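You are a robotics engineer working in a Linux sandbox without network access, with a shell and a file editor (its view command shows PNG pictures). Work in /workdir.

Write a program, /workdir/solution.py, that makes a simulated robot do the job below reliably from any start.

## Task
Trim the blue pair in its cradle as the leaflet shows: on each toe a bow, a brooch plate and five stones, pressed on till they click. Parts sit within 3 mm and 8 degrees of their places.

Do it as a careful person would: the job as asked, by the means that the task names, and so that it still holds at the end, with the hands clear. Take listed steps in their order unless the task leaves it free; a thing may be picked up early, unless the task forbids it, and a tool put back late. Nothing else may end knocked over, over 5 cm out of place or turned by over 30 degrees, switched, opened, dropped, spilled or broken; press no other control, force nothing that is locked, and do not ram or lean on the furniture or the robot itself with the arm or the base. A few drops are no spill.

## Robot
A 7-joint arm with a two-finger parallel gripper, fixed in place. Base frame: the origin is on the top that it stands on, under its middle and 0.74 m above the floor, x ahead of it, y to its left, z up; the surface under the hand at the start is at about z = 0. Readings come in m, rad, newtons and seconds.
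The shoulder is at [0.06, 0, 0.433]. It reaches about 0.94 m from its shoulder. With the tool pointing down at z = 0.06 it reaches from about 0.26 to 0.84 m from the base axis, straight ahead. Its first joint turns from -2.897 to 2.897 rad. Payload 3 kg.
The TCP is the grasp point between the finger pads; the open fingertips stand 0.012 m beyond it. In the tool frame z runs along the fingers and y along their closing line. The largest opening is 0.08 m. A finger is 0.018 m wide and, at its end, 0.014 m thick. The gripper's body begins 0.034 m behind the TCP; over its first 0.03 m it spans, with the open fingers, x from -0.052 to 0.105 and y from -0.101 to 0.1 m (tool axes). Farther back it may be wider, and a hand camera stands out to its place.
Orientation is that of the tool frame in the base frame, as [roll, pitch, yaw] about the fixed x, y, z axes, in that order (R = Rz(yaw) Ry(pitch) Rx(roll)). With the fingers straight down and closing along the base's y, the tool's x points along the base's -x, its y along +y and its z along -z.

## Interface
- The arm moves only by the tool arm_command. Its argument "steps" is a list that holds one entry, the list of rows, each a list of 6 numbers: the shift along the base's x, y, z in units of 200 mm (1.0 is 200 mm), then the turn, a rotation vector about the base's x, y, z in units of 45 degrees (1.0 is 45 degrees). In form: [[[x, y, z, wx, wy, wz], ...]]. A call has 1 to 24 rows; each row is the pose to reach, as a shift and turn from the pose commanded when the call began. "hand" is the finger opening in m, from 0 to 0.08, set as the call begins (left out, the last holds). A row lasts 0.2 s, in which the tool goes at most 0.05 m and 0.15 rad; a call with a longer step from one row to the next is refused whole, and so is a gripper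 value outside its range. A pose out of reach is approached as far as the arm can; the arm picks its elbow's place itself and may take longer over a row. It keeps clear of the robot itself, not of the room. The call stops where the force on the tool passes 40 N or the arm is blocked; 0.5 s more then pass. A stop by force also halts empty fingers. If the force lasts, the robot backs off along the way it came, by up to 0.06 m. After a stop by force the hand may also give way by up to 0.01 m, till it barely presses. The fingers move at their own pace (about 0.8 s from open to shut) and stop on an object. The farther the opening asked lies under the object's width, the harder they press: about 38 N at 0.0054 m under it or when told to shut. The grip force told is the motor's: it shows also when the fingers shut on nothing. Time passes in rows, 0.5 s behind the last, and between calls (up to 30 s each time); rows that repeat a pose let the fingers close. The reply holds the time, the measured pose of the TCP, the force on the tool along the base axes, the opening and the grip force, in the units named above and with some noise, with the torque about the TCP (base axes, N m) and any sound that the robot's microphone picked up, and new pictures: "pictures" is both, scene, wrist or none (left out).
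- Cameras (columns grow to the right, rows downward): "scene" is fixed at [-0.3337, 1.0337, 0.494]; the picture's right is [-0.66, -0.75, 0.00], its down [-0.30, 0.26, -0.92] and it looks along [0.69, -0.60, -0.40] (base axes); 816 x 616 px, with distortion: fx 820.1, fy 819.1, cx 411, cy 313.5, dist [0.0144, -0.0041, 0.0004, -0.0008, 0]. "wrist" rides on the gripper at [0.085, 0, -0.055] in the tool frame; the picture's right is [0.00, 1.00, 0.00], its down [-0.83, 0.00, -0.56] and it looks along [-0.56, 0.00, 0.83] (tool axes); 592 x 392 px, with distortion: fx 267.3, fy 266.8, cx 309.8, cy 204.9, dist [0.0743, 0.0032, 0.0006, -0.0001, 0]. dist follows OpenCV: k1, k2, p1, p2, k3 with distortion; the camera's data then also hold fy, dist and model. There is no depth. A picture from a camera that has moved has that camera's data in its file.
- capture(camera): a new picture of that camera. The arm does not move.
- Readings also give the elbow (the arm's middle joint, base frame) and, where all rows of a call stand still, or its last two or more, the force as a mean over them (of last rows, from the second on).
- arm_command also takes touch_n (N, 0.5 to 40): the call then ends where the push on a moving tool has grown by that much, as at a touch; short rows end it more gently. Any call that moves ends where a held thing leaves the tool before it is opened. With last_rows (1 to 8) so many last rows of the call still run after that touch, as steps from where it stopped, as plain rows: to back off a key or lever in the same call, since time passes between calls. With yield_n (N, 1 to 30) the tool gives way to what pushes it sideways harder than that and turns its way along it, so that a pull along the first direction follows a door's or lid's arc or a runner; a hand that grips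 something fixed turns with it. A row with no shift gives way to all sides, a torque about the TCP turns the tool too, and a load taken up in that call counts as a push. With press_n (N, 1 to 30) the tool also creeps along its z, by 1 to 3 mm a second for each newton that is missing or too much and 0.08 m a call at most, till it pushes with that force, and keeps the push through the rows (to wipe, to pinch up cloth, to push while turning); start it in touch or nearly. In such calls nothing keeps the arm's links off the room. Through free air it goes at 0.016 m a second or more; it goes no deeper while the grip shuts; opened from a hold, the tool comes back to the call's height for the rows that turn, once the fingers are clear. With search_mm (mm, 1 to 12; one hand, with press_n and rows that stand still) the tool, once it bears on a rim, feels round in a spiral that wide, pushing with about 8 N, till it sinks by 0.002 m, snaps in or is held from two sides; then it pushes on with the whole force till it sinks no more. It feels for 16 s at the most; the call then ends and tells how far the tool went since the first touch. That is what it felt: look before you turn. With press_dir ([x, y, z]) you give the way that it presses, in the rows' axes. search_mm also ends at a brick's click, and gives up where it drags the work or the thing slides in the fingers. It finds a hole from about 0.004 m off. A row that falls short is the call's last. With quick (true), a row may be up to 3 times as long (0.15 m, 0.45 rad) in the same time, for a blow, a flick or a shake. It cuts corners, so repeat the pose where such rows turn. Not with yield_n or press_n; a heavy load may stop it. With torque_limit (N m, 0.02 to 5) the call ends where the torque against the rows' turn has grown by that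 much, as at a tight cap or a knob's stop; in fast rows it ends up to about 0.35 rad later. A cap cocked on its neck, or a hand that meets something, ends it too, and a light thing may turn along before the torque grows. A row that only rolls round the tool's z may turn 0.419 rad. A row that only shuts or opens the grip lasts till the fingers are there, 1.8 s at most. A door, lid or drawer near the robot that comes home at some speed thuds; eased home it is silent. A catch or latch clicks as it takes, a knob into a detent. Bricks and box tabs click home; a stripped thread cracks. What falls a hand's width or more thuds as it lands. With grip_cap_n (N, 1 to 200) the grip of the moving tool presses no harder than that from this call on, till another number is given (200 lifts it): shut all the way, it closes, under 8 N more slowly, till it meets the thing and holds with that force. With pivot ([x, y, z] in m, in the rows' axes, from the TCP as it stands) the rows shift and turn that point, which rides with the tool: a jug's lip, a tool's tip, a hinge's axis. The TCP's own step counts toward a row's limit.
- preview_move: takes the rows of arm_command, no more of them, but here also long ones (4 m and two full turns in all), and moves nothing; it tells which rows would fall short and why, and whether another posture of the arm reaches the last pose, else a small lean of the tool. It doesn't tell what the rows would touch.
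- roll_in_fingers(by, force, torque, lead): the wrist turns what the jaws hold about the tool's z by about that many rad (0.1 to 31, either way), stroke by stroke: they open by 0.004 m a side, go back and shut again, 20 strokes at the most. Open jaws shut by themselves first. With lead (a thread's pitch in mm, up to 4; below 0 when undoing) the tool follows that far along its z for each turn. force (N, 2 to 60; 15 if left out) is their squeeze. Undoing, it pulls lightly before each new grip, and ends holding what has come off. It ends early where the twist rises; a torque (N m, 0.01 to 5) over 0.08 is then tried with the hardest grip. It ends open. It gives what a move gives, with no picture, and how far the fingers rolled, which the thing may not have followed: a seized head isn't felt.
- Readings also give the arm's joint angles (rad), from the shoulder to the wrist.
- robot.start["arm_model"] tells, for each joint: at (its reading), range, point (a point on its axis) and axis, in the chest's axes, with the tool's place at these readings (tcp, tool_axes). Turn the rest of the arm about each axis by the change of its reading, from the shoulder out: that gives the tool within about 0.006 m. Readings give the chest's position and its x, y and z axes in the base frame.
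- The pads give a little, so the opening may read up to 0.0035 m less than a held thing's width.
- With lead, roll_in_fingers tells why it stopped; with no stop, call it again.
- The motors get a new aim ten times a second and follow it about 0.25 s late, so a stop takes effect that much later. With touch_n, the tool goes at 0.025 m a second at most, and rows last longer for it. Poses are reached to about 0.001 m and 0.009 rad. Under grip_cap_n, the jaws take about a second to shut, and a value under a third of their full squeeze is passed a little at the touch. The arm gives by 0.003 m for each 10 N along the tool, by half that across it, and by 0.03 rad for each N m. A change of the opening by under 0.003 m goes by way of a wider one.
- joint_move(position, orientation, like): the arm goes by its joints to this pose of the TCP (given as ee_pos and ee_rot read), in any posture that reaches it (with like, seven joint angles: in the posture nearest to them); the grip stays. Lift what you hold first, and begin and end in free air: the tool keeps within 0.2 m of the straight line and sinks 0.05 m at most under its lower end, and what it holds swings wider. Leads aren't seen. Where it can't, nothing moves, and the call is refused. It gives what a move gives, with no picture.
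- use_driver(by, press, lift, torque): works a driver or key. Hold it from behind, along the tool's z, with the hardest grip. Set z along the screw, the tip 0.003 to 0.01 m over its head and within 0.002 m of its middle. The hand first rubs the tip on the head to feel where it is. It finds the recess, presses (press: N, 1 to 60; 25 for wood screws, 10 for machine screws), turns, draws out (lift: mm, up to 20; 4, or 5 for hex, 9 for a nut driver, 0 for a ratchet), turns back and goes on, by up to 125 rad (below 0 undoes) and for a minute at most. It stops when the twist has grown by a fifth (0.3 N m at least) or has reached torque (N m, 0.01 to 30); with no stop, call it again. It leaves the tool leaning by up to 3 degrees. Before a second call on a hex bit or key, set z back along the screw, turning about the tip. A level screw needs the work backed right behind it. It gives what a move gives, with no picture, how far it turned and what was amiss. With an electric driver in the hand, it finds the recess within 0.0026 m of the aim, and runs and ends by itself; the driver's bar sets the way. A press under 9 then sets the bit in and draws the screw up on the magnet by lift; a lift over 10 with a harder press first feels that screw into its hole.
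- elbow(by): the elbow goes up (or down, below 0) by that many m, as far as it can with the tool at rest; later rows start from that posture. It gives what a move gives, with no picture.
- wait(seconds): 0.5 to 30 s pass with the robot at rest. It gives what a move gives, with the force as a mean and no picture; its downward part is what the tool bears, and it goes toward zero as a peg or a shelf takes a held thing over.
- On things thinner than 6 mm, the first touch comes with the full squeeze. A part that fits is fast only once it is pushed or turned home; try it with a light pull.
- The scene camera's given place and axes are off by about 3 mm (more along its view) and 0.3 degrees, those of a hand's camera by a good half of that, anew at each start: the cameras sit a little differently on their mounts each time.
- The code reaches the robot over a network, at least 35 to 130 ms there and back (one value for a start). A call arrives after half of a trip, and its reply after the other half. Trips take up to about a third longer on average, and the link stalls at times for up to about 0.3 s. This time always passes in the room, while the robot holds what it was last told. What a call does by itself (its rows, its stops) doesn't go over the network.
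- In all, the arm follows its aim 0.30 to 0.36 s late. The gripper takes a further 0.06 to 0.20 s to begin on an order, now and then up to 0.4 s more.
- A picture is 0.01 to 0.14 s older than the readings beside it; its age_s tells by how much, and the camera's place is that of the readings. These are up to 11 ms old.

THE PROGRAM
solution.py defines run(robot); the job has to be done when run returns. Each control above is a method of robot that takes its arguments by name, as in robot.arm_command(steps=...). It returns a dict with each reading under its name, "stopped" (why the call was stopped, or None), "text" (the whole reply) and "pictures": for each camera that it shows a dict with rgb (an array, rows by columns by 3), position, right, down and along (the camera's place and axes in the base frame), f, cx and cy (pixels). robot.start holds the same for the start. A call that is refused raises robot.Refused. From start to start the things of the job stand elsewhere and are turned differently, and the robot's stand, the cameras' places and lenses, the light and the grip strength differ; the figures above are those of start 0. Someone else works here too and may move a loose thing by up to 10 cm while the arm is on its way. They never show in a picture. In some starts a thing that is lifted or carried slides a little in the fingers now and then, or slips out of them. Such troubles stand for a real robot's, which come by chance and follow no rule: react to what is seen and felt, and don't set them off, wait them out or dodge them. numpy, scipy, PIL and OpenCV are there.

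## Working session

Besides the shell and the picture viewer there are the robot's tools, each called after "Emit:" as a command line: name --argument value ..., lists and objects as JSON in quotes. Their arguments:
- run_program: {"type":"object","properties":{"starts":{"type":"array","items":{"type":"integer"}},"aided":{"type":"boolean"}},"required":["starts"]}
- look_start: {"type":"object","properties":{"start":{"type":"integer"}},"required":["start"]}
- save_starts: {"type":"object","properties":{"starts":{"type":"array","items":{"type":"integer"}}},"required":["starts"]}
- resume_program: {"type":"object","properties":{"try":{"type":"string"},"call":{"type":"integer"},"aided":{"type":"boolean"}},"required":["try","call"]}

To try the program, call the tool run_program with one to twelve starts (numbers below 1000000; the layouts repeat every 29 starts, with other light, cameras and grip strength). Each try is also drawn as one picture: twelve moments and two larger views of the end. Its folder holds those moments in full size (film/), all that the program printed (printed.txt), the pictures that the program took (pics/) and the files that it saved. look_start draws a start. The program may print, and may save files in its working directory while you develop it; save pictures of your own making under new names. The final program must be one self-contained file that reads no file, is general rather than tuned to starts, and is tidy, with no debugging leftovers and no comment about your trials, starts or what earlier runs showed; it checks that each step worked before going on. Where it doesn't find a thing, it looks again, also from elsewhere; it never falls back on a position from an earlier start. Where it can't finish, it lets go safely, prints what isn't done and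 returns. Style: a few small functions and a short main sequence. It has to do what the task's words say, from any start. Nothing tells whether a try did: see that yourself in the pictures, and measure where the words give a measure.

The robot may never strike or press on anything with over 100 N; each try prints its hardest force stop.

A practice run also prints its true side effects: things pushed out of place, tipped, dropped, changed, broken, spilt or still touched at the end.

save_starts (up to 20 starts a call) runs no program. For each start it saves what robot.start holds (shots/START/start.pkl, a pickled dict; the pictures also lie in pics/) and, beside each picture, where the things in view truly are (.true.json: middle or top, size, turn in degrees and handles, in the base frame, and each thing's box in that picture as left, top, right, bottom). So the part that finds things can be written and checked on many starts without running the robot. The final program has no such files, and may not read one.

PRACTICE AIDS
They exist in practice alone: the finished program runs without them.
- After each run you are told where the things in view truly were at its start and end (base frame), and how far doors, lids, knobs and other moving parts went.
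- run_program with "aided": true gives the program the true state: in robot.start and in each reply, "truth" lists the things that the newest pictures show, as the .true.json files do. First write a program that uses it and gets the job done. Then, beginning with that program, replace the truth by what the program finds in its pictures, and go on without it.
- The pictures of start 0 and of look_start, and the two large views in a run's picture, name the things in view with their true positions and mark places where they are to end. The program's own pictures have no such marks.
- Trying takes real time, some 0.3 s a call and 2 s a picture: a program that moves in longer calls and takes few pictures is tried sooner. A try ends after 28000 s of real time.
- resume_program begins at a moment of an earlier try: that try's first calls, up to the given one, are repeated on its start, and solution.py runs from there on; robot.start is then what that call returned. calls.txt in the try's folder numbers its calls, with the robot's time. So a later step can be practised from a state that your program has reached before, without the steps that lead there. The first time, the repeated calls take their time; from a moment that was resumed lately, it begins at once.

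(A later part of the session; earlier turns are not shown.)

View /workdir/runs/047_start455/film.png

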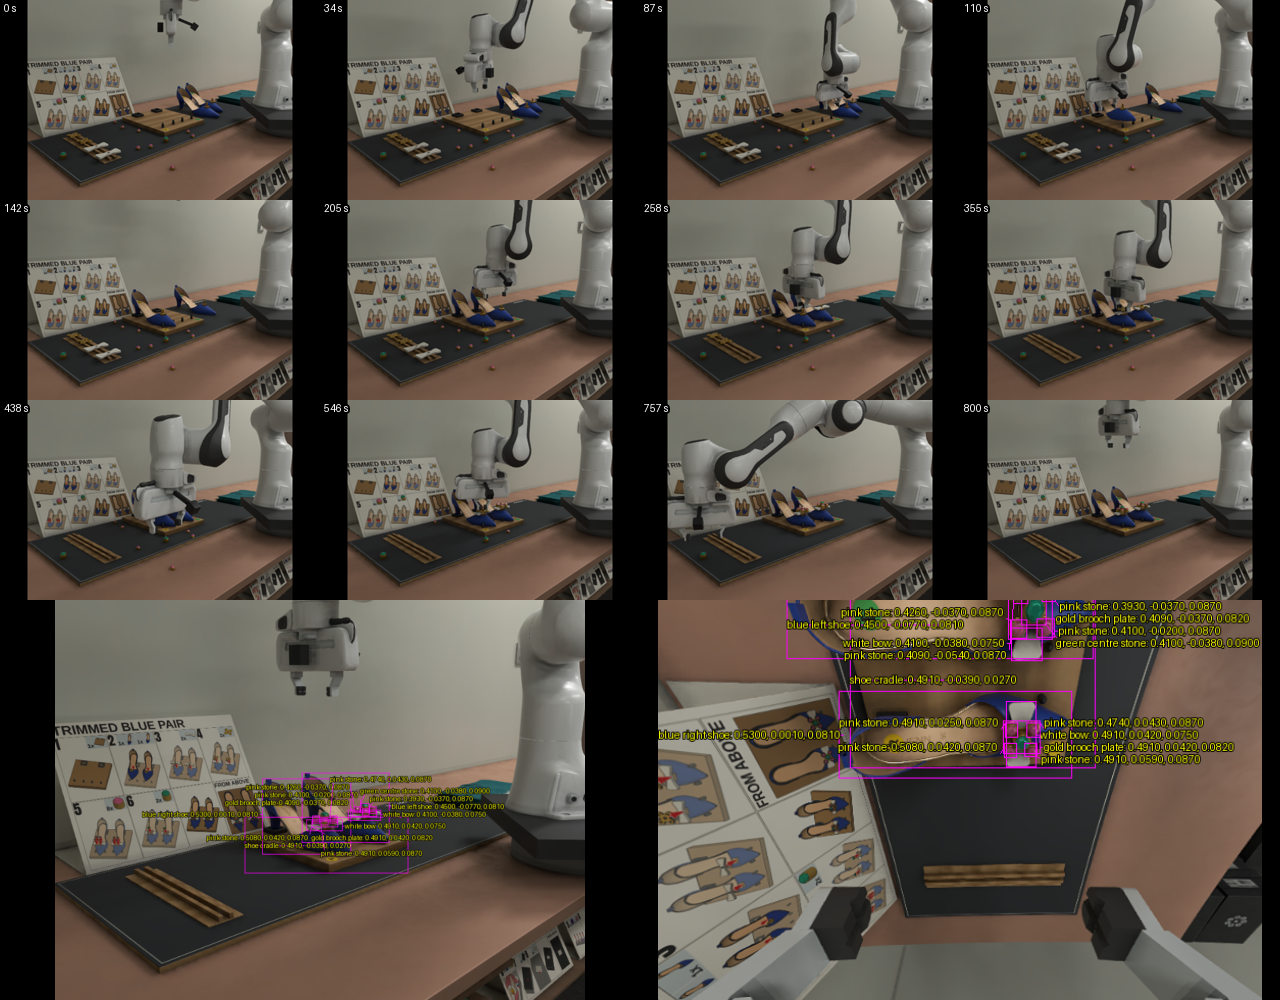

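```bash
cd /workdir && wc -l src/* && cat src/f_find.py
```

```text
  121 src/a_geometry.py
  212 src/b_vision.py
  201 src/c_things.py
  231 src/d_arm.py
  220 src/e_bench.py
  360 src/f_find.py
  276 src/g_handle.py
  235 src/h_main.py
 1856 total
# ---------------------------------------------------------------- finding things

CLOSE = 100                 # height from which small parts are looked at
ALOFT = 55                  # what lies higher than this lies on a shoe
WORK_AREA = (400, 620)      # about the middle of the mat
STATIONS = list(product((-230, 70), (-340, 0, 340)))


def matches(views, kind, about, reach, least, yaws=None):
    """Where the views show a kind of thing, as (score, pose, view), the best first."""
    step, yaws = max(kind.step, 3), kind.yaws if yaws is None else yaws
    found = [(score, place, view) for view in views
             for score, place in scan(view, kind.shape, about, reach, step, yaws, least)]
    return sorted(found, key=lambda match: -match[0])


def find(views, kind, about, reach, yaws=None):
    """The pose of the one large thing of a kind."""
    for _, place, _ in matches(views, kind, about, reach, 0.2, yaws)[:3]:
        place, quality = fit(kind.shape, place, views, (10, 10, 0, 2), 2 * kind.step)
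        if quality > 0.4:
            return place
    raise Setback(f'the {kind.name} is not in view')


def find_mat(views, about):
    place = find(views, MAT, about, (450, 450))
    return place if place[:2, 0] @ place[:2, 3] > 0 else place @ pose(yaw=180)


def centre_mat(views, place):
    """Slide the mat lengthwise to where it covers most of its own colour."""
    grid, alike = plan_grid(raised(place, MAT_TOP), (170, 960), 8), 0
    for view in views:
        rgb = view.colours(view.project(grid))
        own = np.nanpercentile(rgb[:, 60:-60], 30, axis=(0, 1))
        difference = norm(rgb - rgb.mean(-1, keepdims=True) * own / own.mean(), axis=-1)
        unlike = difference / 0.2 + np.abs(rgb.mean(-1) - own.mean())
        alike += np.nan_to_num(np.clip(1.5 - unlike / own.mean(), -0.3, 0.7)).sum(0)
    cover = np.convolve(alike, np.ones(972 // 8), 'same')
    return fit(MAT.shape, place @ pose(y=8 * cover.argmax() - 960), views, (10, 10, 0, 2), 16)[0]


def overviews(bench, mat):
    return [bench.look(mat[:3, 3], 600, 5, heading(mat), lean) for lean in (30, 14)]


def views_round(bench, point, height, slant):
    azimuth = polar(pose(*point))[0]
    return [bench.look(point, height, slant, azimuth + twist) for twist in (-70, 45, 160)]


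def towards_camera(view, point, rise):
    """The point that is so much higher on the same line of sight."""
    ray = view.eye[:3, 3] - point
    return point + ray * rise / ray[2]


def note_lead(bench, kind, score, place, view):
    """Note a match as a loose thing, unless something known holds that spot or hides it."""
    point = place[:3, 3]
    floor = bench.floor(point)
    middle = towards_camera(view, point, floor + 0.7 * kind.height * (kind in STONES) - point[2])
    if bench.sight_room(np.r_[middle[:2], floor + 5], view) > 3.5:
        doubt = bench.doubts(middle) + (kind in STONES and floor > MAT_TOP)
        bench.things.append(Thing(kind, pose(*middle[:2], floor, heading(place)), None,
                                  score * 0.3 ** doubt))


def note_matches(bench, views, kinds, level, most):
    """Note the best matches on a level, up to so many of each kind."""
    found = [(kind, *match) for kind in kinds
             for match in matches(views, kind, level, WORK_AREA, 0.4)]
    for kind, *match in sorted(found, key=lambda match: -match[1]):
        known = sum(thing.kind is kind for thing in bench.things)
        if known < most + sum(thing.score < 0.3 for thing in bench.loose(kind)):
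            note_lead(bench, kind, *match)


def note_toppled(bench, views, level):
    """See whether a shoe that was not clearly seen standing lies on its side."""
    def clarity(kind):
        return max((thing.score for thing in bench.things if thing.kind is kind), default=0)

    kind = min(SHOES, key=clarity)
    if clarity(kind) > 0.7:
        return
    found = [(score, place @ rest) for view, (shape, yaws, rest) in product(views, kind.fallen)
             for score, place in scan(view, shape, level, WORK_AREA, kind.step, yaws, 0.56)]
    for score, place in nlargest(1, found, key=itemgetter(0)):
        bench.forget(bench.loose(kind))
        bench.things.append(Thing(kind, place, None, score))


def take_stock(bench, views):
    """Replace what is known of the loose things by what some wide views show."""
    for thing in bench.loose(MAT, LEAFLET):
        thing.seen_at(fit(thing.kind.shape, thing.place, views, (3, 3, 0, 0.3), 8)[0])
    mat, cradle = bench.loose(MAT)[0].place, bench.loose(CRADLE)[0]
    place = find(views, CRADLE, raised(mat, MAT_TOP), WORK_AREA)
    if np.abs(place - cradle.place).max() > 6 or abs(angles(inv(place) @ cradle.place)[0]) > 2:
        cradle.seen_at(place)
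    earlier = [thing for thing in bench.loose(*FLATS, *STONES) if thing.score >= HEARSAY]
    bench.forget(bench.loose(RACK, *SHOES, *FLATS, *STONES))
    note_matches(bench, views, SHOES, raised(mat, MAT_TOP), 1)
    note_toppled(bench, views, raised(mat, MAT_TOP))
    for kind, level, most in ((RACK, MAT_TOP, 1), (BOW, 18, 2), (PLATE, 18, 2)):
        note_matches(bench, views, [kind], raised(mat, level), most)
    for kind, colour, weight in ((GREEN_STONE, GREEN, 1), (PINK_STONE, PINK, 1),
                                 (PINK_STONE, GOLD, 0.4)):
        found = [(weight * score, place, view) for view in views
                 for score, place in spots(view, colour, raised(mat, 18), WORK_AREA, 0.25 / weight)]
        for match in sorted(found, key=lambda match: -match[0]):
            note_lead(bench, kind, *match)
    for thing in earlier:
        if all(norm(thing.middle - seen.middle) > 20 or seen.score < HEARSAY
               for seen in bench.loose(thing.kind)):
            bench.things.append(Thing(thing.kind, thing.place, None, HEARSAY))


def survey(bench, closely=False):
    mat = bench.loose(MAT)[0].place
    if closely:
        views = [bench.look(apply(mat, (x, y, MAT_TOP)), 330, 15, lean=12) for x, y in STATIONS]
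    else:
        views = overviews(bench, mat)
    take_stock(bench, views)


def calibrate(bench):
    """Find how the wrist camera really sits, by looking at the cradle from three sides."""
    arm, cradle = bench.arm, bench.loose(CRADLE)[0]
    views = views_round(bench, cradle.middle, 190, 30)
    place = cradle.place
    for reach in (7, 2):
        place, quality = fit(CRADLE.shape, place, views, (5, 5, 0.5, 2), reach,
                             mount_slack=(3, 3, 3, 0.3, 0.3, 0.3))
    if quality < 0.45:
        raise Setback('the cradle was not seen clearly')
    cradle.seen_at(place)
    bench.barren += [*apply(place, STICKERS)]
    arm.mount = inv(arm.place) @ views[-1].eye


def bearing(arm):
    """A guess at the work's azimuth: between the hand's start and where the room's camera aims."""
    eye = View.given_eye(arm.robot.start['pictures']['scene'])
    aim = apply(eye, (0, 0, -eye[2, 3] / eye[2, 2]))
    return (polar(arm.start)[0] + polar(pose(*aim))[0]) / 2


def explore(bench, attempt):
    """Find the mat, the leaflet, the cradle and the parts."""
    azimuth = bearing(bench.arm) + (0, 35, -35)[attempt % 3]
    ahead = pose(*SHOULDER[:2], yaw=azimuth) @ pose(380)
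    mat = find_mat([bench.look(ahead[:3, 3], 650, 3, azimuth, 26)], ahead)
    for _ in range(2):
        guess, views = mat, overviews(bench, mat)
        mat = centre_mat(views, find_mat(views, guess))
        if apart(mat, guess) < 40:
            break
    leaflet = find(views[1:], LEAFLET, mat @ pose(200), (40, 400), yaws=[0])
    cradle = find(views, CRADLE, raised(mat, MAT_TOP), WORK_AREA)
    bench.things[1:] = [Thing(MAT, mat), Thing(LEAFLET, leaflet), Thing(CRADLE, cradle)]
    take_stock(bench, views)
    calibrate(bench)
    survey(bench)


def sightings(bench, view, kinds, point, reach):
    """The loose small parts that a close view shows about a point, the clearest first."""
    def levels(centre, spread):
        return {bench.floor(centre + (x, y, 0), trimmings)
                for x, y in product((-spread, 0, spread), repeat=2)
                for trimmings in {False, bool(point[2] > ALOFT)}}

    found = []
    for kind, level in product(kinds, levels(point, reach / 2) | levels(point, 5)):
        for shape, yaws, rest in [(kind.shape, kind.yaws, pose()), *kind.fallen]:
            for score, place in scan(view, shape, pose(*point[:2], level), (reach, reach),
                                     kind.step / 1.5, yaws, 0.5, close=True)[:4]:
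                place, quality = fit(shape, place, [view], (2, 2, 0, 8), 2.5)
                wary = level > ALOFT or bench.doubts(place[:3, 3])
                if score + quality > (1.5 if wary else 1.15) and level in levels(place[:3, 3], 4):
                    found.append(Thing(kind, place @ rest, None, score + quality))
    distinct = [thing for thing in bench.things if thing.kind in kinds and thing.parent]
    for thing in sorted(found, key=lambda thing: -thing.score):
        alone = all(norm(thing.middle - seen.middle) > 1.8 * thing.kind.radius for seen in distinct)
        if alone and bench.sight_room(thing.middle + (0, 0, 5), view, bench.loose(*kinds)) > -3:
            distinct.append(thing)
    return [thing for thing in distinct if thing.parent is None]


def examine_small(bench, lead):
    """Put what a close look shows in the place of a lead and of its neighbours.

    Off the mat, where unknown things may stand, the hand keeps high until a part has shown.
    """
    kinds, point = STONES if lead.kind in STONES else [lead.kind], lead.middle
    for height in [1.7 * CLOSE] * (bench.floor(point) < MAT_TOP) + [CLOSE]:
        view = bench.look(point, height, 20)
        for thing in bench.loose(MAT, RACK):
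            thing.seen_at(fit(thing.kind.shape, thing.place, [view], (1.5, 1.5, 0, 0.2), 4)[0])
        found = sightings(bench, view, kinds, point, 40)
        if not found:
            break
    bench.forget([thing for thing in bench.loose(*kinds) if norm(thing.middle - point) < 33
                  or any(norm(thing.middle - seen.middle) < 18 for seen in found)])
    bench.things += found
    return [thing for thing in found if norm(thing.middle - point) < 25]


def leaning_pose(views, kind, point):
    """The pose, at any height and tilt, that fits a part best near a point, and how well."""
    seeds = [pose(*towards_camera(view, place[:3, 3], rise), heading(place), pitch, roll)
             for _, place, view in matches(views, kind, pose(*point), (80, 80), 0.25)[:5]
             for rise in (-10, 0, 10, 20)
             for pitch, roll in ((0, 0), (30, 0), (-30, 0), (0, 30), (0, -30))]
    fits = [(pose(*point), 0)] + [fit(kind.shape, seed, views, (5, 5, 5, 8, 12, 12), 7)
                                  for seed in seeds]
    return max((fit(kind.shape, place, views, (3, 3, 3, 5, 8, 8), 4)
                for place, _ in nlargest(8, fits, key=itemgetter(1))), key=itemgetter(1))


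def blank_out(views, things):
    for view, thing in product(views, things):
        for corners in apply(thing.place, thing.kind.corners):
            view.hide(corners)


def examine_flat(bench, lead):
    """Like examine_small; a bow or plate that does not lie level is looked at from three sides."""
    kind, found = lead.kind, examine_small(bench, lead)
    if any(thing.score > 1.55 for thing in found):
        return found
    point = np.r_[lead.middle[:2], max(bench.floor(lead.middle) + 12, lead.middle[2] - 12)]
    views = views_round(bench, point, 140, 12)
    blank_out(views, [thing for thing in bench.things if thing.kind is kind and thing.parent])
    place, quality = leaning_pose(views, kind, point)
    if quality < 0.55 or tilt(place) > 50:
        return found
    bench.forget([thing for thing in bench.loose(kind) if apart(thing.place, place) < 25])
    bench.things.append(Thing(kind, place, None, 1 + quality))
    return bench.things[-1:]


def askew(bench, part):
    """How far a bow or plate is turned on its post."""
    return wrapped(4 * (heading(part.place) - heading(bench.loose(CRADLE)[0].place))) / 4


def note_on_post(part, place):
    """A bow or plate can only turn on its post: where it has shifted, its shoe has."""
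    shoe = part.parent if part.kind is BOW else part.parent.parent
    shoe.seen_at(pose(*(place - part.place)[:3, 3]) @ shoe.place)
    part.seen_at(place)


def check_host(bench, host, views):
    """Measure where the cradle, or a part on it, is. A plate's stones help; a bow's plate hides."""
    riders, on_post = bench.riders(host), host.kind in FLATS
    stones = riders if host.kind is PLATE else []
    shape = np.vstack([host.kind.shape] + [moved(one.kind.shape, one.local) for one in stones])
    if host.kind is BOW:
        blank_out(views, riders)
    yaws = np.array([-8, 0, 8]) - askew(bench, host) if on_post else [0]
    slack = (2, 2, 0, 4 if on_post else 1)
    place, quality = max((fit(shape, host.place @ pose(yaw=yaw), views, slack, 4) for yaw in yaws),
                         key=itemgetter(1))
    if quality < 0.3:
        raise Setback(f'the {host.kind.name} is not where it was')
    if on_post:
        note_on_post(host, place)
    elif host.kind is not CRADLE or apart(place, host.place) > 1.5:
        host.seen_at(place)


def inspect(bench, host):
    if host.kind is CRADLE:
        view = bench.look(host.middle, 220, 20)
    else:
        view = bench.look(np.r_[host.place[:2, 3], bench.floor(host.place[:3, 3], True) - 10],
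                          CLOSE, 18)
    check_host(bench, host, [view])


def shoe_views(bench, shoe):
    """Two views into a shoe: over its toe or, if it has toppled, from its open side."""
    place = shoe.place
    yaw = np.degrees(np.arctan2(-place[1, 2], -place[0, 2])) if shoe.toppled else heading(place)
    return [bench.look(apply(place, (55, 0, 45)), 150, slant, yaw) for slant in (22, 38)]


def fit_shoe(views, kind, place):
    found = matches(views, kind, place, (25, 25), 0.4, yaws=range(-16, 17, 2))
    place = fit(kind.shape, found[0][1] if found else place, views, (4, 4, 4, 3, 3, 2), 6)[0]
    return fit(kind.shape, place, views, (2, 2, 2, 2, 2, 2))


def fit_toppled(views, kind, place):
    """Like fit_shoe, for one that lies on its side, perhaps on top of something."""
    shape, _, rest = kind.fallen[int(place[2, 1] < 0)]
    levels = [level for view, rise in product(views, (0, 12, 24))
              for _, level in scan(view, shape, raised(place @ inv(rest), rise), (30, 30),
                                   kind.step, range(-10, 11, 2), 0.2)[:1]]
    seeds = [guess @ pose(55, 0, 45, yaw, roll=roll) @ pose(-55, 0, -45)
             for guess in [place] + [level @ rest for level in levels]
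             for yaw, roll in product((-7, 0, 7), (-15, 0, 15))]
    rough = [fit(kind.shape, seed, views, (6, 6, 6, 5, 5, 8), 8) for seed in seeds]
    return max((fit(kind.shape, guess, views, (3, 3, 3, 3, 3, 4))
                for guess, _ in nlargest(4, rough, key=itemgetter(1))), key=itemgetter(1))


def examine_shoe(bench, lead):
    """Put what a close look shows in the place of a lead: which shoe it is and how it stands."""
    views, fitter = shoe_views(bench, lead), fit_toppled if lead.toppled else fit_shoe
    fits = {kind: fitter(views, kind, lead.place) for kind in SHOES}
    kind = max(SHOES, key=lambda kind: fits[kind][1] + 0.05 * (kind is lead.kind))
    place, quality = fits[kind]
    if quality < 0.5:
        return []
    for other in bench.loose(kind):
        other.kind = lead.kind
    lead.kind, lead.local, lead.score = kind, place, 1.0
    floors = {bench.floor(apply(place, (x, y, 0))) for x, y in ((0, -25), (0, 25), (158, 0))}
    if len(floors) == 1 and not lead.toppled:
        level = pose(*place[:2, 3], max(floors), heading(place))
        level, match = fit(kind.shape, level, views, (3, 3, 0, 2), 5)
        lead.local = level if match > quality - 0.15 else place
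    return [lead]


def locate(bench, kind):
    """A loose part of a kind, as a close look has just shown it."""
    def promise(thing):
        if thing.kind is not kind:
            return 0.5 * thing.score * (thing.score < 0.7)
        return min(thing.score, 0.7) + (thing.place[2, 3] > ALOFT)

    def appeal(thing):
        return promise(thing) - abs(polar(pose(*thing.place[:3, 3]))[1] - 480) / 2000

    examine = examine_shoe if kind in SHOES else examine_flat if kind in FLATS else examine_small
    for _ in range(5):
        leads = bench.loose(*STONES) if kind in STONES else bench.loose(kind)
        lead = max(leads, key=appeal, default=None)
        if lead is None or promise(lead) == 0:
            break
        found = examine(bench, lead)
        for thing in found:
            if thing.kind is kind:
                return thing
        if not found:
            bench.barren.append(lead.place[:3, 3])
            bench.forget([lead])
            if lead.score > 0.5:
                break
    raise Setback(f'no {kind.name} was found')
```

```bash
cd /workdir && cat src/c_things.py src/h_main.py
```

```text
# ---------------------------------------------------------------- the things of the job

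@dataclass(eq=False)
class Kind:
    """What a sort of thing looks like and takes up, in a frame at the middle of its underside."""
    name: str
    shape: np.ndarray
    solid: list
    symmetry: int = 360     # the turn after which it looks the same
    step: float = 2.0       # grid on which it is looked for

    def __post_init__(self):
        self.solid = np.array(self.solid)
        self.corners = np.array([corners_of(block) for block in self.solid])
        self.radius = norm(self.shape[:, :2], axis=1).max()
        self.height = self.corners[..., 2].max()

    @property
    def yaws(self):
        return np.arange(0, self.symmetry, min(15, 1.5 * np.degrees(self.step / self.radius)))

    @property
    def turns(self):
        return [pose(yaw=yaw) for yaw in range(0, 360, self.symmetry)]


@dataclass(eq=False)
class Part(Kind):
    holds: tuple = ()       # (cost, pose of the fingertips, width between them, greatest lean)
    travel: float = 0.0     # way from meeting its post, pin or socket until it is seated
    push: float = 10.0      # force that seats it, N
    fallen: tuple = ()      # (shape, yaws, pose) of the other ways in which it comes to rest


def toppled_shoe(side):
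    """The blue profile of a shoe that lies with one side up, its yaws and its pose of rest."""
    rest = pose(z=44.5, pitch=11.4, roll=76.3 * side)
    vamp = [(-69, 0, 9), (-10, -6, 37), (13, 10, 43), (30, 30, 30), (45, 34, 22), (62, 31, 19),
            (45, 36, 7), (20, 37, 2), (-10, 30, 2), (-40, 15, 3), (-69, 0, 7)]
    back = [(175, 0, 100), (180, 0, 75), (178, 0, 58), (168, 0, 30), (164, 0, 5)]
    breast, collar = [(146, 0, 5), (143, 0, 42)], [(128, 28, 59), (150, 26, 80), (168, 12, 98)]
    runs = [apply(rest, np.multiply(run, (1, side, 1))) for run in (vamp, back, breast, collar)]
    shape = np.vstack([outline(run[::side], BLUE, 6, closed=False) for run in runs])
    return shape, range(0, 360, 2), rest


def shoe_kind(name, outward, sticker):
    """The frame lies under the post, with x towards the heel."""
    throat = [(45.3, -33.2, 24.2), (33.4, -31.9, 28.6), (22.3, -24.4, 36.7), (13.4, -11.7, 42.8),
              (10.6, -0.4, 43.8), (13.4, 10.3, 42.4), (20.8, 21.5, 37.7), (30.2, 29.5, 30.2),
              (41.2, 33.7, 23.7), (50.4, 34, 20.7)]
    throat = [(x, outward * y, z) for x, y, z in throat[::outward]]
    label = [(x, y, z + 0.3 * (x - 141.9)) for x, y, z in arc(141.9, outward * 0.9, 62.5, 11)]
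    shape = np.vstack([outline(rectangle(0, 0, 44.5, 15.5, 21.5), GOLD, 2.4, side=(0, -5)),
                       outline(label, sticker, 3), outline(throat, BLUE, 4, closed=False)])
    profile = ((-67, -52, 12, 18), (-52, -38, 18, 24), (-38, -25, 23, 29), (-25, -9, 32, 39),
               (-9, 16, 37, 44.5), (16, 85, 38, 40), (85, 112, 28, 56), (112, 140, 30, 78),
               (140, 165, 29, 98), (165, 183, 23, 110))
    solid = [box((start, end), (-side, side), (0, top)) for start, end, side, top in profile]
    holds = [(cost, pose(x, outward * y, z, -0.8 * outward, lean), width, 0)
             for cost, x, y, z, lean, width in ((0, 86, 3.3, 20, 0, 50), (4, 88, 3.3, 26, 0, 50),
                                                (9, 86, 3.3, 24, -8, 50), (15, 142, 1, 68, 0, 57))]
    return Part(name, shape, solid + [box((-3, 3), (-3, 3), (0, 59.5))], step=3.0, holds=holds,
                travel=18.0, fallen=[toppled_shoe(1), toppled_shoe(-1)])


def bow_kind():
    quarter = [(7.9, 0), (7.9, 8.5), (7.3, 8.6), (14.1, 30.9), (14.2, 33.4), (13, 36), (9.4, 37)]
    half = quarter + [(-x, y) for x, y in quarter[:0:-1]]
    rim = [(side * x, side * y, 6) for side in (1, -1) for x, y in half]
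    solid = [box((-7.5, 7.5), (-9, 9), (0, 6)), box((-11, 11), (-22, 22), (0, 6))]
    solid += [box((-14, 14), sorted((side * 22, side * 37)), (0, 6)) for side in (1, -1)]
    holds = [(0, pose(z=1.2, yaw=90), 15, 22), (12, pose(z=1.2), 74, 15)]
    holds += [(30, pose(0, y, 1.2, 90), 28, 22) for y in (32, -32)]
    return Part('bow', outline(rim, WHITE, 2, side=(0, -4.6)), solid, symmetry=180, holds=holds,
                travel=14.5)


def plate_kind():
    lobe = outline(arc(12.1, 12.1, 3, 7.6, -90, 180, 18), GOLD, 2, side=(0, -3.3), closed=False)
    flank = outline([(11.8, -4.5, 3), (11.8, 4.5, 3)], GOLD, 2, side=(0, -3.3), closed=False)
    shape = np.vstack([moved(np.vstack([lobe, flank]), pose(yaw=yaw)) for yaw in range(0, 360, 90)])
    solid = [pillar(x, y, radius, (0, top)) for x, y in PINS for radius, top in ((7.5, 3), (2, 8))]
    solid.append(box((-12, 12), (-12, 12), (0, 3)))
    holds = [(0, pose(z=-2.5), 37, 0), (8, pose(z=0.6), 37, 0), (6, pose(z=-3, yaw=45), 49, 32)]
    return Part('brooch plate', shape, solid, symmetry=90, step=1.5, holds=holds, travel=8.5)


def lying_shape(colour, girth, cup, gem):
    """A stone on its side, with the gem towards x and the frame under the middle of the cup."""
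    def rim(x, radius, way):
        return [(x, way * y, z) for z, y, _ in arc(girth, 0, 0, radius, -74, 74, 6)]

    base, mouth = rim(-cup / 2, girth, -1), rim(cup / 2, girth, 1)
    girdle, table = rim(cup / 2, gem, -1), rim(cup / 2 + 0.53 * gem, 0.55 * gem, 1)
    runs = (([mouth[-1], *base, mouth[0]], GOLD), ([girdle[-1], *table, girdle[0]], colour),
            (mouth, GOLD), (girdle, colour))
    edges = [outline(run, tint, girth / 5, closed=False) for run, tint in runs]
    for edge in edges[:2]:
        edge[:, 10] = 2 * (girth - edge[:, 2])
    return np.vstack(edges)


def upturned_shape(girth, cup, bore, rest):
    """A stone that rests on its gem and shows its bore."""
    rim = arc(0, 0, 0, girth, -83, 83, 12) + arc(0, 0, cup, girth, 97, 263, 12)
    return np.vstack([outline(apply(rest, run)[::-1], colour, girth / 4)
                      for run, colour in ((rim, GOLD), (arc(0, 0, 0, bore, 0, 330, 12), DARK))])


def stone_kind(name, colour, girth, cup, height, gem, bore, travel, holds):
    """A gem in a gold cup of some radius and height, with a bore underneath."""
    girdle = outline(arc(0, 0, cup, gem, 0, 350, 36), colour, gem, side=(-0.15 * gem, 0.38 * gem))
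    on_head = np.vstack([outline(arc(0, 0, height, girth), GOLD, girth, side=(0, -cup)),
                         outline(arc(0, 0, height, bore), DARK, bore)])
    on_facet = pose(-0.37 * cup, 0, 0.73 * girth + 0.68 * cup, pitch=133)
    yaws = range(0, 360, 15)
    fallen = [(lying_shape(colour, girth, cup, gem), yaws, pose(-cup / 2, 0, girth, pitch=90)),
              (upturned_shape(girth, cup, bore, on_facet), yaws, on_facet),
              (on_head, [0], pose(z=height, pitch=180))]
    return Part(name, girdle, [pillar(0, 0, girth, (0, height))], symmetry=15, step=gem / 4,
                holds=[(0, tips, 2 * girth, 45) for tips in holds], travel=travel, push=20.0,
                fallen=fallen)


def cradle_kind():
    """x points from the toes to the heels, y to the right shoe's side."""
    faces = [outline(arc(*spot, 11), colour, 6) for spot, colour in zip(STICKERS, (GREEN, YELLOW))]
    faces.append(outline(rectangle(0, 0, 18, 260, 230), WOOD, 12, side=(0, -18)))
    solid = [box((-130, 130), (-115, 115), (0, 18))]
    for y in (57.5, -57.5):
        faces.append(outline(rectangle(97, y, 26, 38, 38), DARK, 6, side=(0, -8)))
        solid.append(box((78, 116), (y - 19, y + 19), (0, 26)))
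    solid += [pillar(-87.3, y, 5, (0, 36)) for y in (-85, -26.7, 26.7, 85)]
    return Kind('cradle', np.vstack(faces), solid, step=4.0)


def mat_kind():
    """x points away from the robot. Long edges that run on past the corners count against it."""
    faces = [outline(rectangle(0, 0, MAT_TOP, 380, 972), BLUE, 15)]
    for side, (start, end) in product((1, -1), ((500, 650), (-650, -500))):
        run = [(side * 190, side * start, MAT_TOP), (side * 190, side * end, MAT_TOP)]
        faces.append(outline(run, WOOD, 15, closed=False))
    return Kind('mat', np.vstack(faces), [box((-190, 190), (-486, 486), (-50, MAT_TOP))],
                symmetry=180, step=8.0)


def leaflet_kind():
    """The frame lies at the middle of its foot; it leans back along x, towards a wall."""
    rim = [(60, 210, 104), (0, 210, 0), (0, -210, 0), (60, -210, 104)]
    sides = [outline(rim[k:k + 2], (-3, 0, 4), 5, closed=False) for k in (0, 2)]
    solid = [box((x, 220), (-213, 213), (0, 1.73 * x + 9)) for x in range(0, 155, 5)]
    return Kind('leaflet', np.vstack(sides + [outline(rim[1:3], WHITE, 15, closed=False)]),
                solid + [box((200, 400), (-2000, 2000), (0, 2000))], step=4.0)


PINS = ((12, 12), (-12, 12), (-12, -12), (12, -12))
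SHOE_SLOTS = [pose(-58, 56.8 * side, 18, -0.4 * side) for side in (-1, 1)]
STICKERS = ((-113, -92, 18), (-113, 92, 18))
MAT_TOP = 9.0
RACK = Kind('rack', outline(rectangle(0, 0, 3, 270, 55), WOOD, 6, side=(0, -3)),
            [box((-137, 137), (-28, 28), (0, 3)), box((-137, 137), (-11.5, 11.5), (0, 12))],
            symmetry=180, step=3.0)
MAT, LEAFLET, CRADLE = mat_kind(), leaflet_kind(), cradle_kind()
LEFT_SHOE, RIGHT_SHOE = shoe_kind('left shoe', -1, GREEN), shoe_kind('right shoe', 1, YELLOW)
BOW, PLATE = bow_kind(), plate_kind()
PINK_STONE = stone_kind('pink stone', PINK, girth=6.5, cup=7.9, height=11, gem=5.75, bore=2.4,
                        travel=4.5, holds=[pose(3, 0, 2), pose(-3, 0, 2)])
GREEN_STONE = stone_kind('centre stone', GREEN, girth=9, cup=14, height=19, gem=7.7, bore=4.2,
                         travel=7.0, holds=[pose(z=11.7)])
SHOES, FLATS, STONES = (LEFT_SHOE, RIGHT_SHOE), (BOW, PLATE), (PINK_STONE, GREEN_STONE)


@dataclass(eq=False)
class Thing:
    """A thing that lies loose, or rides on a parent: the cradle, another part or the arm."""
    kind: Kind
    local: np.ndarray
    parent: object = None
    score: float = 1.0      # how clearly it was seen

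    @property
    def place(self):
        return self.local if self.parent is None else self.parent.place @ self.local

    @property
    def middle(self):
        return apply(self.place, self.kind.solid[:, :3].mean(0))

    @property
    def toppled(self):
        return self.kind in SHOES and bool(tilt(self.place) > 40)

    def seen_at(self, place):
        self.local = place if self.parent is None else inv(self.parent.place) @ place

    def hand_to(self, parent):
        place, self.parent = self.place, parent
        self.seen_at(place)


# ---------------------------------------------------------------- the job

ATTEMPTS = 9
CREEP = 1.8                 # how far a toe may be left from the middle of its play


@dataclass(eq=False)
class Step:
    name: str
    kind: Kind
    host: object = None     # the step whose part this one's goes on
    slot: np.ndarray = None
    part: Thing = None

    @property
    def site(self):
        return self.host.part.place @ self.slot


def leaflet_steps(cradle):
    """Shoes, bows, brooch plates, pink stones, centre stones."""
    shoes = [Step(kind.name, kind, cradle, slot) for kind, slot in zip(SHOES, SHOE_SLOTS)]
    bows = [Step(f'bow on the {shoe.name}', BOW, shoe, pose(z=45)) for shoe in shoes]
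    plates = [Step(f'brooch plate on the {bow.host.name}', PLATE, bow, pose(z=6)) for bow in bows]
    stones = [Step(f'{kind.name} on the {plate.host.host.name}', kind, plate, pose(x, y, 3))
              for kind, places in ((PINK_STONE, PINS), (GREEN_STONE, [(0, 0)]))
              for plate in plates for x, y in places]
    return shoes + bows + plates + stones


def next_step(bench, steps):
    """The first open step. Of two shoes, the one nearer to the cradle, unless it lacks room."""
    def rank(step):
        for shoe in bench.loose(step.kind):
            options = pick_options(bench, shoe, step.site)
            cost = next(bench.ranked(options, 0.3, 5, ignored=[shoe]), [np.inf])[0]
            return cost > 20, norm(shoe.middle - step.host.part.middle)
        return True, np.inf

    pending = [step for step in steps if step.part is None]
    return min((step for step in pending if step.kind in SHOES), key=rank, default=pending[0])


def hemmed_in(bench, stone, shoes):
    """Whether shoes in the cradle would leave the hand a much worse way to a stone, or none."""
    def best_cost():
        return next(bench.ranked(options, 0.3, 8, ignored=bench.loose(*STONES)), [np.inf])[0]

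    options = pick_options(bench, stone)
    cost = best_cost()
    with bench.expecting(shoes):
        return best_cost() > cost + 6


def move_aside(bench, lead, expected):
    """Put a stone where it is in the way of nothing, nor of some things that are expected."""
    for stone in examine_small(bench, lead)[:1]:
        pick(bench, stone)
        with bench.expecting(expected):
            set_down(bench)


def make_room(bench, shoes, attempt):
    """Before the shoes go in, move the stones that these would hem in."""
    with bench.expecting(shoes):
        if bench.arm.load:
            set_down(bench)
    if attempt:
        survey(bench)
    for lead in bench.loose(*STONES):
        near = lead in bench.things and apart(lead.place, shoes[0].parent.place) < 270
        if near and lead.score > 0.25 and hemmed_in(bench, lead, shoes):
            move_aside(bench, lead, shoes)


def pick_out(bench, part, site):
    """Pick a part, or else move the nearest of the stones that crowd it."""
    try:
        pick(bench, part, site)
    except NoRoom:
        crowd = [stone for stone in bench.obstacles([part]) if stone in bench.loose(*STONES)
                 and apart(stone.place, part.place) < 70]
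        if not crowd:
            raise
        move_aside(bench, min(crowd, key=lambda stone: apart(stone.place, part.place)), [])


def fetch(bench, kind, site):
    """Take a part of a kind in a grip that can seat it."""
    arm = bench.arm
    for _ in range(4):
        if arm.load is None:
            part = locate(bench, kind)
            bench.barren += [part.middle] * (kind in STONES)
            pick_out(bench, part, site)
        if arm.load:
            if any(seat_options(bench, arm.load, inv(arm.load.local), site, arm.width)):
                return arm.load
            set_down(bench)
    raise Setback(f'the {kind.name} could not be gripped so that it can be seated')


def misplacement(kind, site, place):
    """Distance and turn of a pose from a site, in shares of what is put up with."""
    turned = min(norm(turn_between(site @ turn, place)) for turn in kind.turns)
    most = (3.2, 2.3) if kind in SHOES else (2.8, 30 if kind in STONES else 7)
    return max(norm(site[:3, 3] - place[:3, 3]) / most[0], turned / most[1])


def verify_shoe(bench, shoe, step):
    """The pose of a shoe that was let go of, if it stands in its place."""
    bench.arm.rise(90)
    views = shoe_views(bench, shoe)
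    place, quality = fit_shoe(views, shoe.kind, shoe.place)
    check_host(bench, step.host.part, views)
    if quality > 0.4 and misplacement(shoe.kind, step.site, place) < 1:
        return fit(shoe.kind.shape, step.site, views, (3, 3, 0, 2), 4)[0]
    return None


def verify_trimming(bench, part, step):
    """The pose of a trimming that was let go of, if one of two looks shows it in its place."""
    kind = part.kind
    turn = min(kind.turns, key=lambda turn: norm(turn_between(step.site @ turn, part.place)))
    bench.arm.rise(50, picture=True)
    for again in (False, True):
        view = bench.look(part.middle, CLOSE, 15) if again else bench.arm.view()
        if again:
            with suppress(Setback):
                check_host(bench, step.host.part, [view])
        site = step.site @ turn
        place, quality = fit(kind.shape, site, [view], (2, 2, 0, 5), 4)
        if quality > 0.4 and misplacement(kind, site, place) < 1:
            return site if kind in STONES else place
    return None


def do_step(bench, steps, attempt):
    arm = bench.arm
    if arm.load and (attempt % 2 == 0 or arm.load.kind in SHOES):
        set_down(bench)
    if attempt and not arm.load:
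        survey(bench, closely=attempt % 3 == 2)
    step = next_step(bench, steps)
    inspect(bench, step.host.part)
    part = fetch(bench, step.kind, step.site)
    seat(bench, step.site)
    place = (verify_shoe if step.kind in SHOES else verify_trimming)(bench, part, step)
    if place is None:
        raise Setback(f'the {step.kind.name} does not sit in its place')
    part.parent = step.host.part
    part.seen_at(place)
    step.part = part


def straighten(bench, parts, lift, limit, attempt):
    """Put right the bows, plates and shoes that have turned or crept as the stones went on."""
    for _ in range(3):
        true = True
        for part in parts:
            inspect(bench, part)
            creep = apart(part.place, due_place(bench, part)) if part.kind is PLATE else 0
            if abs(askew(bench, part)) > limit + attempt / 4 or creep > CREEP + attempt / 8:
                set_true(bench, part, lift)
                true = False
        if true:
            return
    raise Setback('a bow, plate or shoe stays out of true')


def firm_up(bench, stones, attempt):
    """If a stone was heard to pop loose, press on each, the latest first, until it clicks again."""
    for stone in stones[::-1]:
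        if bench.arm.clicks < len(stones):
            push_home(bench, stone)
    if bench.arm.clicks < len(stones) and attempt == 0:
        raise Setback('a stone that came loose has not clicked again')


def recover(bench):
    """Get clear of whatever the hand has met, and note a part that it has lost."""
    arm = bench.arm
    arm.ease()
    if arm.lost_load:
        part, arm.load = arm.load, None
        part.hand_to(None)
        part.local[2, 3] = bench.floor(part.middle, trimmings=True)
    arm.follow(straight(arm.aim, raised(arm.aim, 25), 8))
    if arm.contorted or not arm.load:
        bench.withdraw()


def retire(bench, attempt):
    if bench.arm.load:
        set_down(bench)
    bench.withdraw()


def persist(bench, action, *arguments):
    """Try something until it works; tells whether it has."""
    troubles = Setback, bench.arm.robot.Refused
    for attempt in range(ATTEMPTS):
        try:
            action(bench, *arguments, attempt)
            return True
        except troubles as trouble:
            print(f'Setback: {trouble}')
        with suppress(*troubles):
            recover(bench)
    return False


def trim(bench, steps):
    """Take the steps. Before and after the centre stones, see that all sits square and fast."""
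    for stage, lift, limit in ((steps[:-2], 1.2, 3.5), (steps, 0.0, 5.0)):
        while any(step.part is None for step in stage):
            if not persist(bench, do_step, stage):
                return [step.name for step in steps if step.part is None]
        parts = [step.part for step in stage]
        true = persist(bench, straighten, parts[2:6], lift, limit)
        persist(bench, firm_up, parts[6:])
    fast = bench.arm.clicks >= len(parts[6:])
    return ['setting the parts true'] * (not true) + ['fastening a stone'] * (not fast)


def run(robot):
    bench, cradle = Bench(robot), Step('cradle', CRADLE)
    steps = leaflet_steps(cradle)
    undone = [step.name for step in steps]
    if persist(bench, explore):
        cradle.part = bench.loose(CRADLE)[0]
        persist(bench, make_room, [Thing(step.kind, step.slot, cradle.part) for step in steps[:2]])
        undone = trim(bench, steps)
    persist(bench, retire)
    print('Not done: ' + ', '.join(undone) if undone else 'Both shoes are trimmed.')
```

```bash
cd /workdir && cat src/g_handle.py
```

```text
# ---------------------------------------------------------------- handling parts

LEANS = (0, 8, -8, 15, -15, 22, -22, 32, 45)
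NUDGES = ((0, 0), (0.3, 1.1), (0.3, -1.1), (1.5, 0), (-1.5, 0), (0, 2.2), (0, -2.2), (0.3, 0))


def grip_at(lean):
    """The hand's pose with its fingertips at the origin, leaning about their closing line."""
    hand = pose(pitch=lean)
    contact, lowest = (apply(hand, (x, 0, -TIP)) for x in (np.clip(lean / 4, -9, 9),
                                                           9 * np.sign(lean)))
    return pose(-contact[0], 0, -lowest[2]) @ hand


def makeshift(grip):
    """A part that is held by its heel, by a wing or aslant can only be moved aside."""
    return grip[0, 3] > 115 or abs(grip[1, 3]) > 25 or abs(grip[2, 1]) > 0.1


def seat_options(bench, part, grip, site, width, least=-1.0):
    """The ways to bring a part to its site with the hand at a given pose on the part."""
    hands = [site @ turn @ grip for turn in part.kind.turns if not makeshift(grip)]
    options = [(0, hand, min(width + 5, 80)) for hand in hands if tilt(hand) < 35]
    return bench.ranked(options, least, ample=4, ignored=[part])


def uprighting_lean(held):
    """The hand's lean in which what it holds stands most upright."""
    return min(range(-22, 46), key=lambda lean: tilt(pose(pitch=lean) @ held))


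def approaches(kind, tips):
    """(cost, pose) of the fingertips at a hold; a leaning bow or plate can also be taken plumb."""
    plumb = pose(*raised(tips, -tilt(tips) / 6)[:3, 3], heading(tips))
    return [(0, tips)] + [(20, plumb)] * bool(kind in FLATS and tilt(tips) > 8)


def post_holds():
    """Holds on a toppled shoe's post, so aslant that the hand can lean over and stand it up."""
    holds = []
    for yaw, lean in product((90, -90), (38, 48, 58, 68, 78, 90, -38, -48)):
        hand = pose(z=46, yaw=yaw) @ pose(-3 * np.sign(lean)) @ grip_at(lean)
        holds.append((abs(lean - np.clip(lean, -30, 58)), hand @ inv(grip_at(0)), 6, 0))
    return holds


def pick_options(bench, part, site=None):
    """Grips on a part; those that cannot seat it at the site without a new grip cost more."""
    kind, place, options = part.kind, part.place, []
    holds, turns = post_holds() if part.toppled else list(kind.holds), kind.turns
    upright = bool(kind not in STONES or tilt(place) < 20)
    if kind in STONES:
        holds = holds * upright + [(1, pose(x, 0, 1.8), *holds[0][2:]) for x in (0, 3, -3)]
    if not upright:
        lowest = max(apply(place, skin(kind.solid, 3))[:, 2].min(), bench.floor(part.middle))
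        place = pose(*part.middle[:2], lowest, np.degrees(np.arctan2(place[1, 2], place[0, 2])))
        turns = [pose(), pose(yaw=180)] if tilt(part.place) < 135 else turns
    for (cost, tips, width, steepest), lean in product(holds, LEANS):
        if abs(lean) > steepest:
            continue
        grip, onward = grip_at(lean), 0
        if upright and site is not None:
            onward = next(seat_options(bench, part, tips @ grip, site, width, 0.3), [20])[0]
        ways = [way for turn in turns for way in approaches(kind, place @ turn @ tips)]
        for extra, there in ways:
            hand = there @ grip
            if not upright:
                held = inv(hand) @ part.place
                onward = tilt(pose(pitch=uprighting_lean(held)) @ held) / 2
            failures = sum(np.abs((hand - other)[:3] * (15, 15, 15, 1)).max() < 2.5
                           for other in bench.failed)
            total = cost + extra + tilt(hand) / 5 + onward + 4 * failures
            options += [(total + haste, hand, min(width + slack, 80))
                        for slack, haste in ((15, 0), (7, 2))]
    return options


def let_go(bench):
    """Open the fingers, and leave what they held where it is."""
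    arm = bench.arm
    arm.open_up()
    arm.load.hand_to(None)
    arm.load = None


def see_load(arm):
    """How the held part sits in the hand's frame by the latest picture."""
    part = arm.load
    seeming = part.place @ arm.load_bias
    grip = inv(seeming) @ arm.place
    pivot = pose(*grip[:3, 3], heading(grip))
    roll = 3 if part.kind in SHOES else 0.5
    slack = (0.6, 1, 3) if part.kind in STONES else (3, 1, 3, 1, 4, roll)
    near, far = (fit(moved(part.kind.shape, inv(pivot)), seeming @ pivot, [arm.view(blanked=False)],
                     slack, reach) for reach in (1.5, 5))
    place, quality = far if far[1] > near[1] + 0.1 else near
    if quality < 0.3:
        raise Setback(f'the {part.kind.name} is not between the fingers as it should be')
    return inv(arm.place) @ place @ inv(pivot) @ inv(arm.load_bias)


def check_load(arm):
    """Follow the held part if it has slid since it was gripped; tells whether it has."""
    part = arm.load
    local = see_load(arm)
    points = part.kind.shape[:, :3]
    slid = norm(apply(local, points) - apply(part.local, points), axis=1).mean()
    if slid > 0.7 + part.kind.radius / 80 or abs(angles(inv(part.local) @ local)[2]) > 1.5:
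        part.local = local
    return part.local is local


def close_on(arm, kind, hand):
    """Go down round a part and shut the fingers on it."""
    opening = arm.width
    if not arm.feel_to(hand, 4, stride=2 if arm.contorted else 4):
        arm.ease()
        if arm.place[2, 3] > hand[2, 3] + 2:
            raise Setback(f'the fingers met something above the {kind.name}')
        hand = raised(hand, max(0, arm.place[2, 3] + 1 - hand[2, 3]))
    arm.home_in(hand, weights=(0, 0, 1.3), tries=6)
    arm.grip(0, picture=True)
    if not 4 < opening - arm.width < 20:
        arm.grip(min(opening, 80))
        raise Setback(f'the fingers did not close on the {kind.name}')


def take_hold(bench, part, site=None):
    """Grip a part where it is; gives the pose that the hand aimed at."""
    arm, kind = bench.arm, part.kind
    ranked = bench.ranked(pick_options(bench, part, site), least=0.3, ample=5, ignored=[part])
    hand, opening = bench.choose(ranked, f'grip the {kind.name}')
    hindrance = min(bench.relief()(apply(hand, bench.moving_points(opening)))[1], 60)
    margin = 12 + 0.25 * kind.radius + 8 * (kind is GREEN_STONE or bool(part.parent))
    hover = (above if kind in SHOES else raised)(hand, max(margin, hindrance))
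    in_sight = kind in SHOES and not part.toppled
    bench.failed.append(hand)
    bench.go(hover, opening, picture=in_sight)
    if in_sight and fit(kind.shape, part.place, [arm.view()], (2, 2, 1, 1), 4)[1] < 0.3:
        raise Setback(f'the {kind.name} is not where it was')
    arm.home_in(hover)
    close_on(arm, kind, hand)
    bench.failed.pop()
    return hand


def pick(bench, part, site=None):
    arm, hand = bench.arm, take_hold(bench, part, site)
    grip, miss = inv(part.place) @ hand, inv(arm.place) @ hand
    part.local = pose(miss[0, 3], 0, miss[2, 3], pitch=angles(miss)[1]) @ inv(grip)
    part.parent, arm.load, arm.load_bias = arm, part, pose()
    if tilt(part.place) < 20 and not makeshift(grip):
        arm.load_bias = inv(part.local) @ see_load(arm)
    arm.travel(straight(arm.aim, above(arm.aim, 25), 10))


def due_place(bench, part):
    """Where a bow or plate belongs: square on a shoe that stands in the middle of its play."""
    cradle, place = bench.loose(CRADLE)[0].place, part.place @ pose(yaw=-askew(bench, part))
    post = min((cradle @ slot for slot in SHOE_SLOTS), key=lambda post: apart(post, place))
    return frame(place[:3, :3], (*post[:2, 3], place[2, 3]))


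def set_true(bench, part, lift):
    """Lift a bow or plate a little on its post and take it to its due place, with the shoe."""
    arm, due = bench.arm, due_place(bench, part)
    take_hold(bench, part)
    hand = raised(due, lift) @ inv(part.place) @ arm.aim
    arm.follow(straight(arm.aim, hand) + [hand] * 2)
    arm.home_in(hand, tries=1)
    arm.open_up()
    note_on_post(part, due)
    arm.rise(40)


def free_spots(bench):
    """The ways to stand the held part on the mat as upright as can be, with room for a new grip."""
    arm, part, mat = bench.arm, bench.arm.load, bench.loose(MAT)[0].place
    points, middle = bench.moving_points(), apply(inv(arm.place), part.middle)
    border, dislike_of_way = (5, 0.03) if part.kind in SHOES else (25, 0.005)
    lean, options = uprighting_lean(part.local), []
    for yaw in range(0, 360, 30):
        hand = pose(yaw=yaw, pitch=lean)
        hand[:3, 3] = *-apply(hand, middle)[:2], MAT_TOP + 3 - apply(hand, points)[:, 2].min()
        reach = np.abs(apply(hand, np.vstack(arm.load_parts()))[:, :2]).max(0) + border
        for spot in plan_grid(mat, (190, 486) - reach, 28).reshape(-1, 3):
            there = pose(*spot, heading(mat)) @ hand
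            cost = abs(polar(there)[1] - 470) / 40 + dislike_of_way * apart(there, arm.place)
            options.append((cost, there, arm.width + 10))
    for option in bench.ranked(options, 1.5, 30, loaded=True):
        new_grip = option[1] @ part.local @ part.kind.holds[0][1] @ grip_at(0)
        if part.kind not in SHOES or any(bench.ranked([(0, new_grip, 65)], 8, 10)):
            yield option


def set_down(bench):
    arm, part = bench.arm, bench.arm.load
    hand, _ = bench.choose(free_spots(bench), f'set the {part.kind.name} down')
    bench.go(raised(hand, 12))
    arm.feel_to(raised(hand, -8), 2)
    let_go(bench)
    arm.rise(40)
    yaw = heading(part.place) if tilt(part.place) < 45 else 0
    part.local = pose(*part.place[:2, 3], MAT_TOP, yaw)


def lodge(arm, kind, hand):
    """Lower a shoe between its pegs and into its socket, feeling about if it bears beside them."""
    for nudge in NUDGES:
        if any(nudge):
            arm.rise(hand[2, 3] + kind.travel + 3 - arm.aim[2, 3])
            arm.travel([raised(hand @ pose(*nudge), kind.travel + 3)])
        arm.feel_to(raised(hand @ pose(*nudge), -5), 2)
        if arm.place[2, 3] < hand[2, 3] + 3:
            return
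    raise Setback(f'the {kind.name} did not go into the cradle')


def press_on(arm, kind, hand):
    """Go down onto post or pin and push. If the part bears beside it, try anew, then feel round."""
    def proud():
        return arm.place[2, 3] - hand[2, 3]

    def home():
        return arm.clicks > clicks if kind in STONES else proud() < 1.5

    def perched():
        return proud() > kind.travel - 2.5 and not home()

    clicks = arm.clicks
    arm.feel_to(raised(hand, -6), 2.5)
    for _ in range(3):
        if perched():
            arm.travel([raised(hand, proud() + 3)])
            arm.feel_to(raised(hand, -6), 2.5)
    if not home():
        arm.press(5)
    if perched():
        arm.press(10, search_mm=3)
    if not home():
        arm.press(kind.push)
    if not home():
        arm.ease()
        raise Setback(f'the {kind.name} did not go home')
    if norm(arm.force) > 9:
        arm.ease(keep=4)


def push_home(bench, stone):
    """Press on a stone that sits on its pin or post, with the tips of the shut fingers."""
    arm, kind = bench.arm, stone.kind
    options = [(abs(x), stone.place @ turn @ pose(x, 0, kind.height + TIP + 1), 2)
               for turn, x in product(kind.turns, (0, 6, -6))]
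    ranked = bench.ranked(options, least=0.3, ample=5, ignored=[stone])
    hand, opening = bench.choose(ranked, f'press on the {kind.name}')
    bench.go(raised(hand, 12), opening)
    arm.feel_to(raised(hand, -5), 2.5)
    arm.press(kind.push)
    arm.rise(40)


def seat(bench, site):
    """Bring the held part to its site, press it home and let go."""
    arm, kind = bench.arm, bench.arm.load.kind
    for _ in range(3):
        ranked = seat_options(bench, arm.load, inv(arm.load.local), site, arm.width)
        hand, _ = bench.choose(ranked, f'seat the {kind.name}')
        hover = raised(hand, kind.travel + 6)
        bench.go(hover, picture=True)
        if not check_load(arm):
            break
    arm.home_in(hover)
    (lodge if kind in SHOES else press_on)(arm, kind, hand)
    let_go(bench)
```

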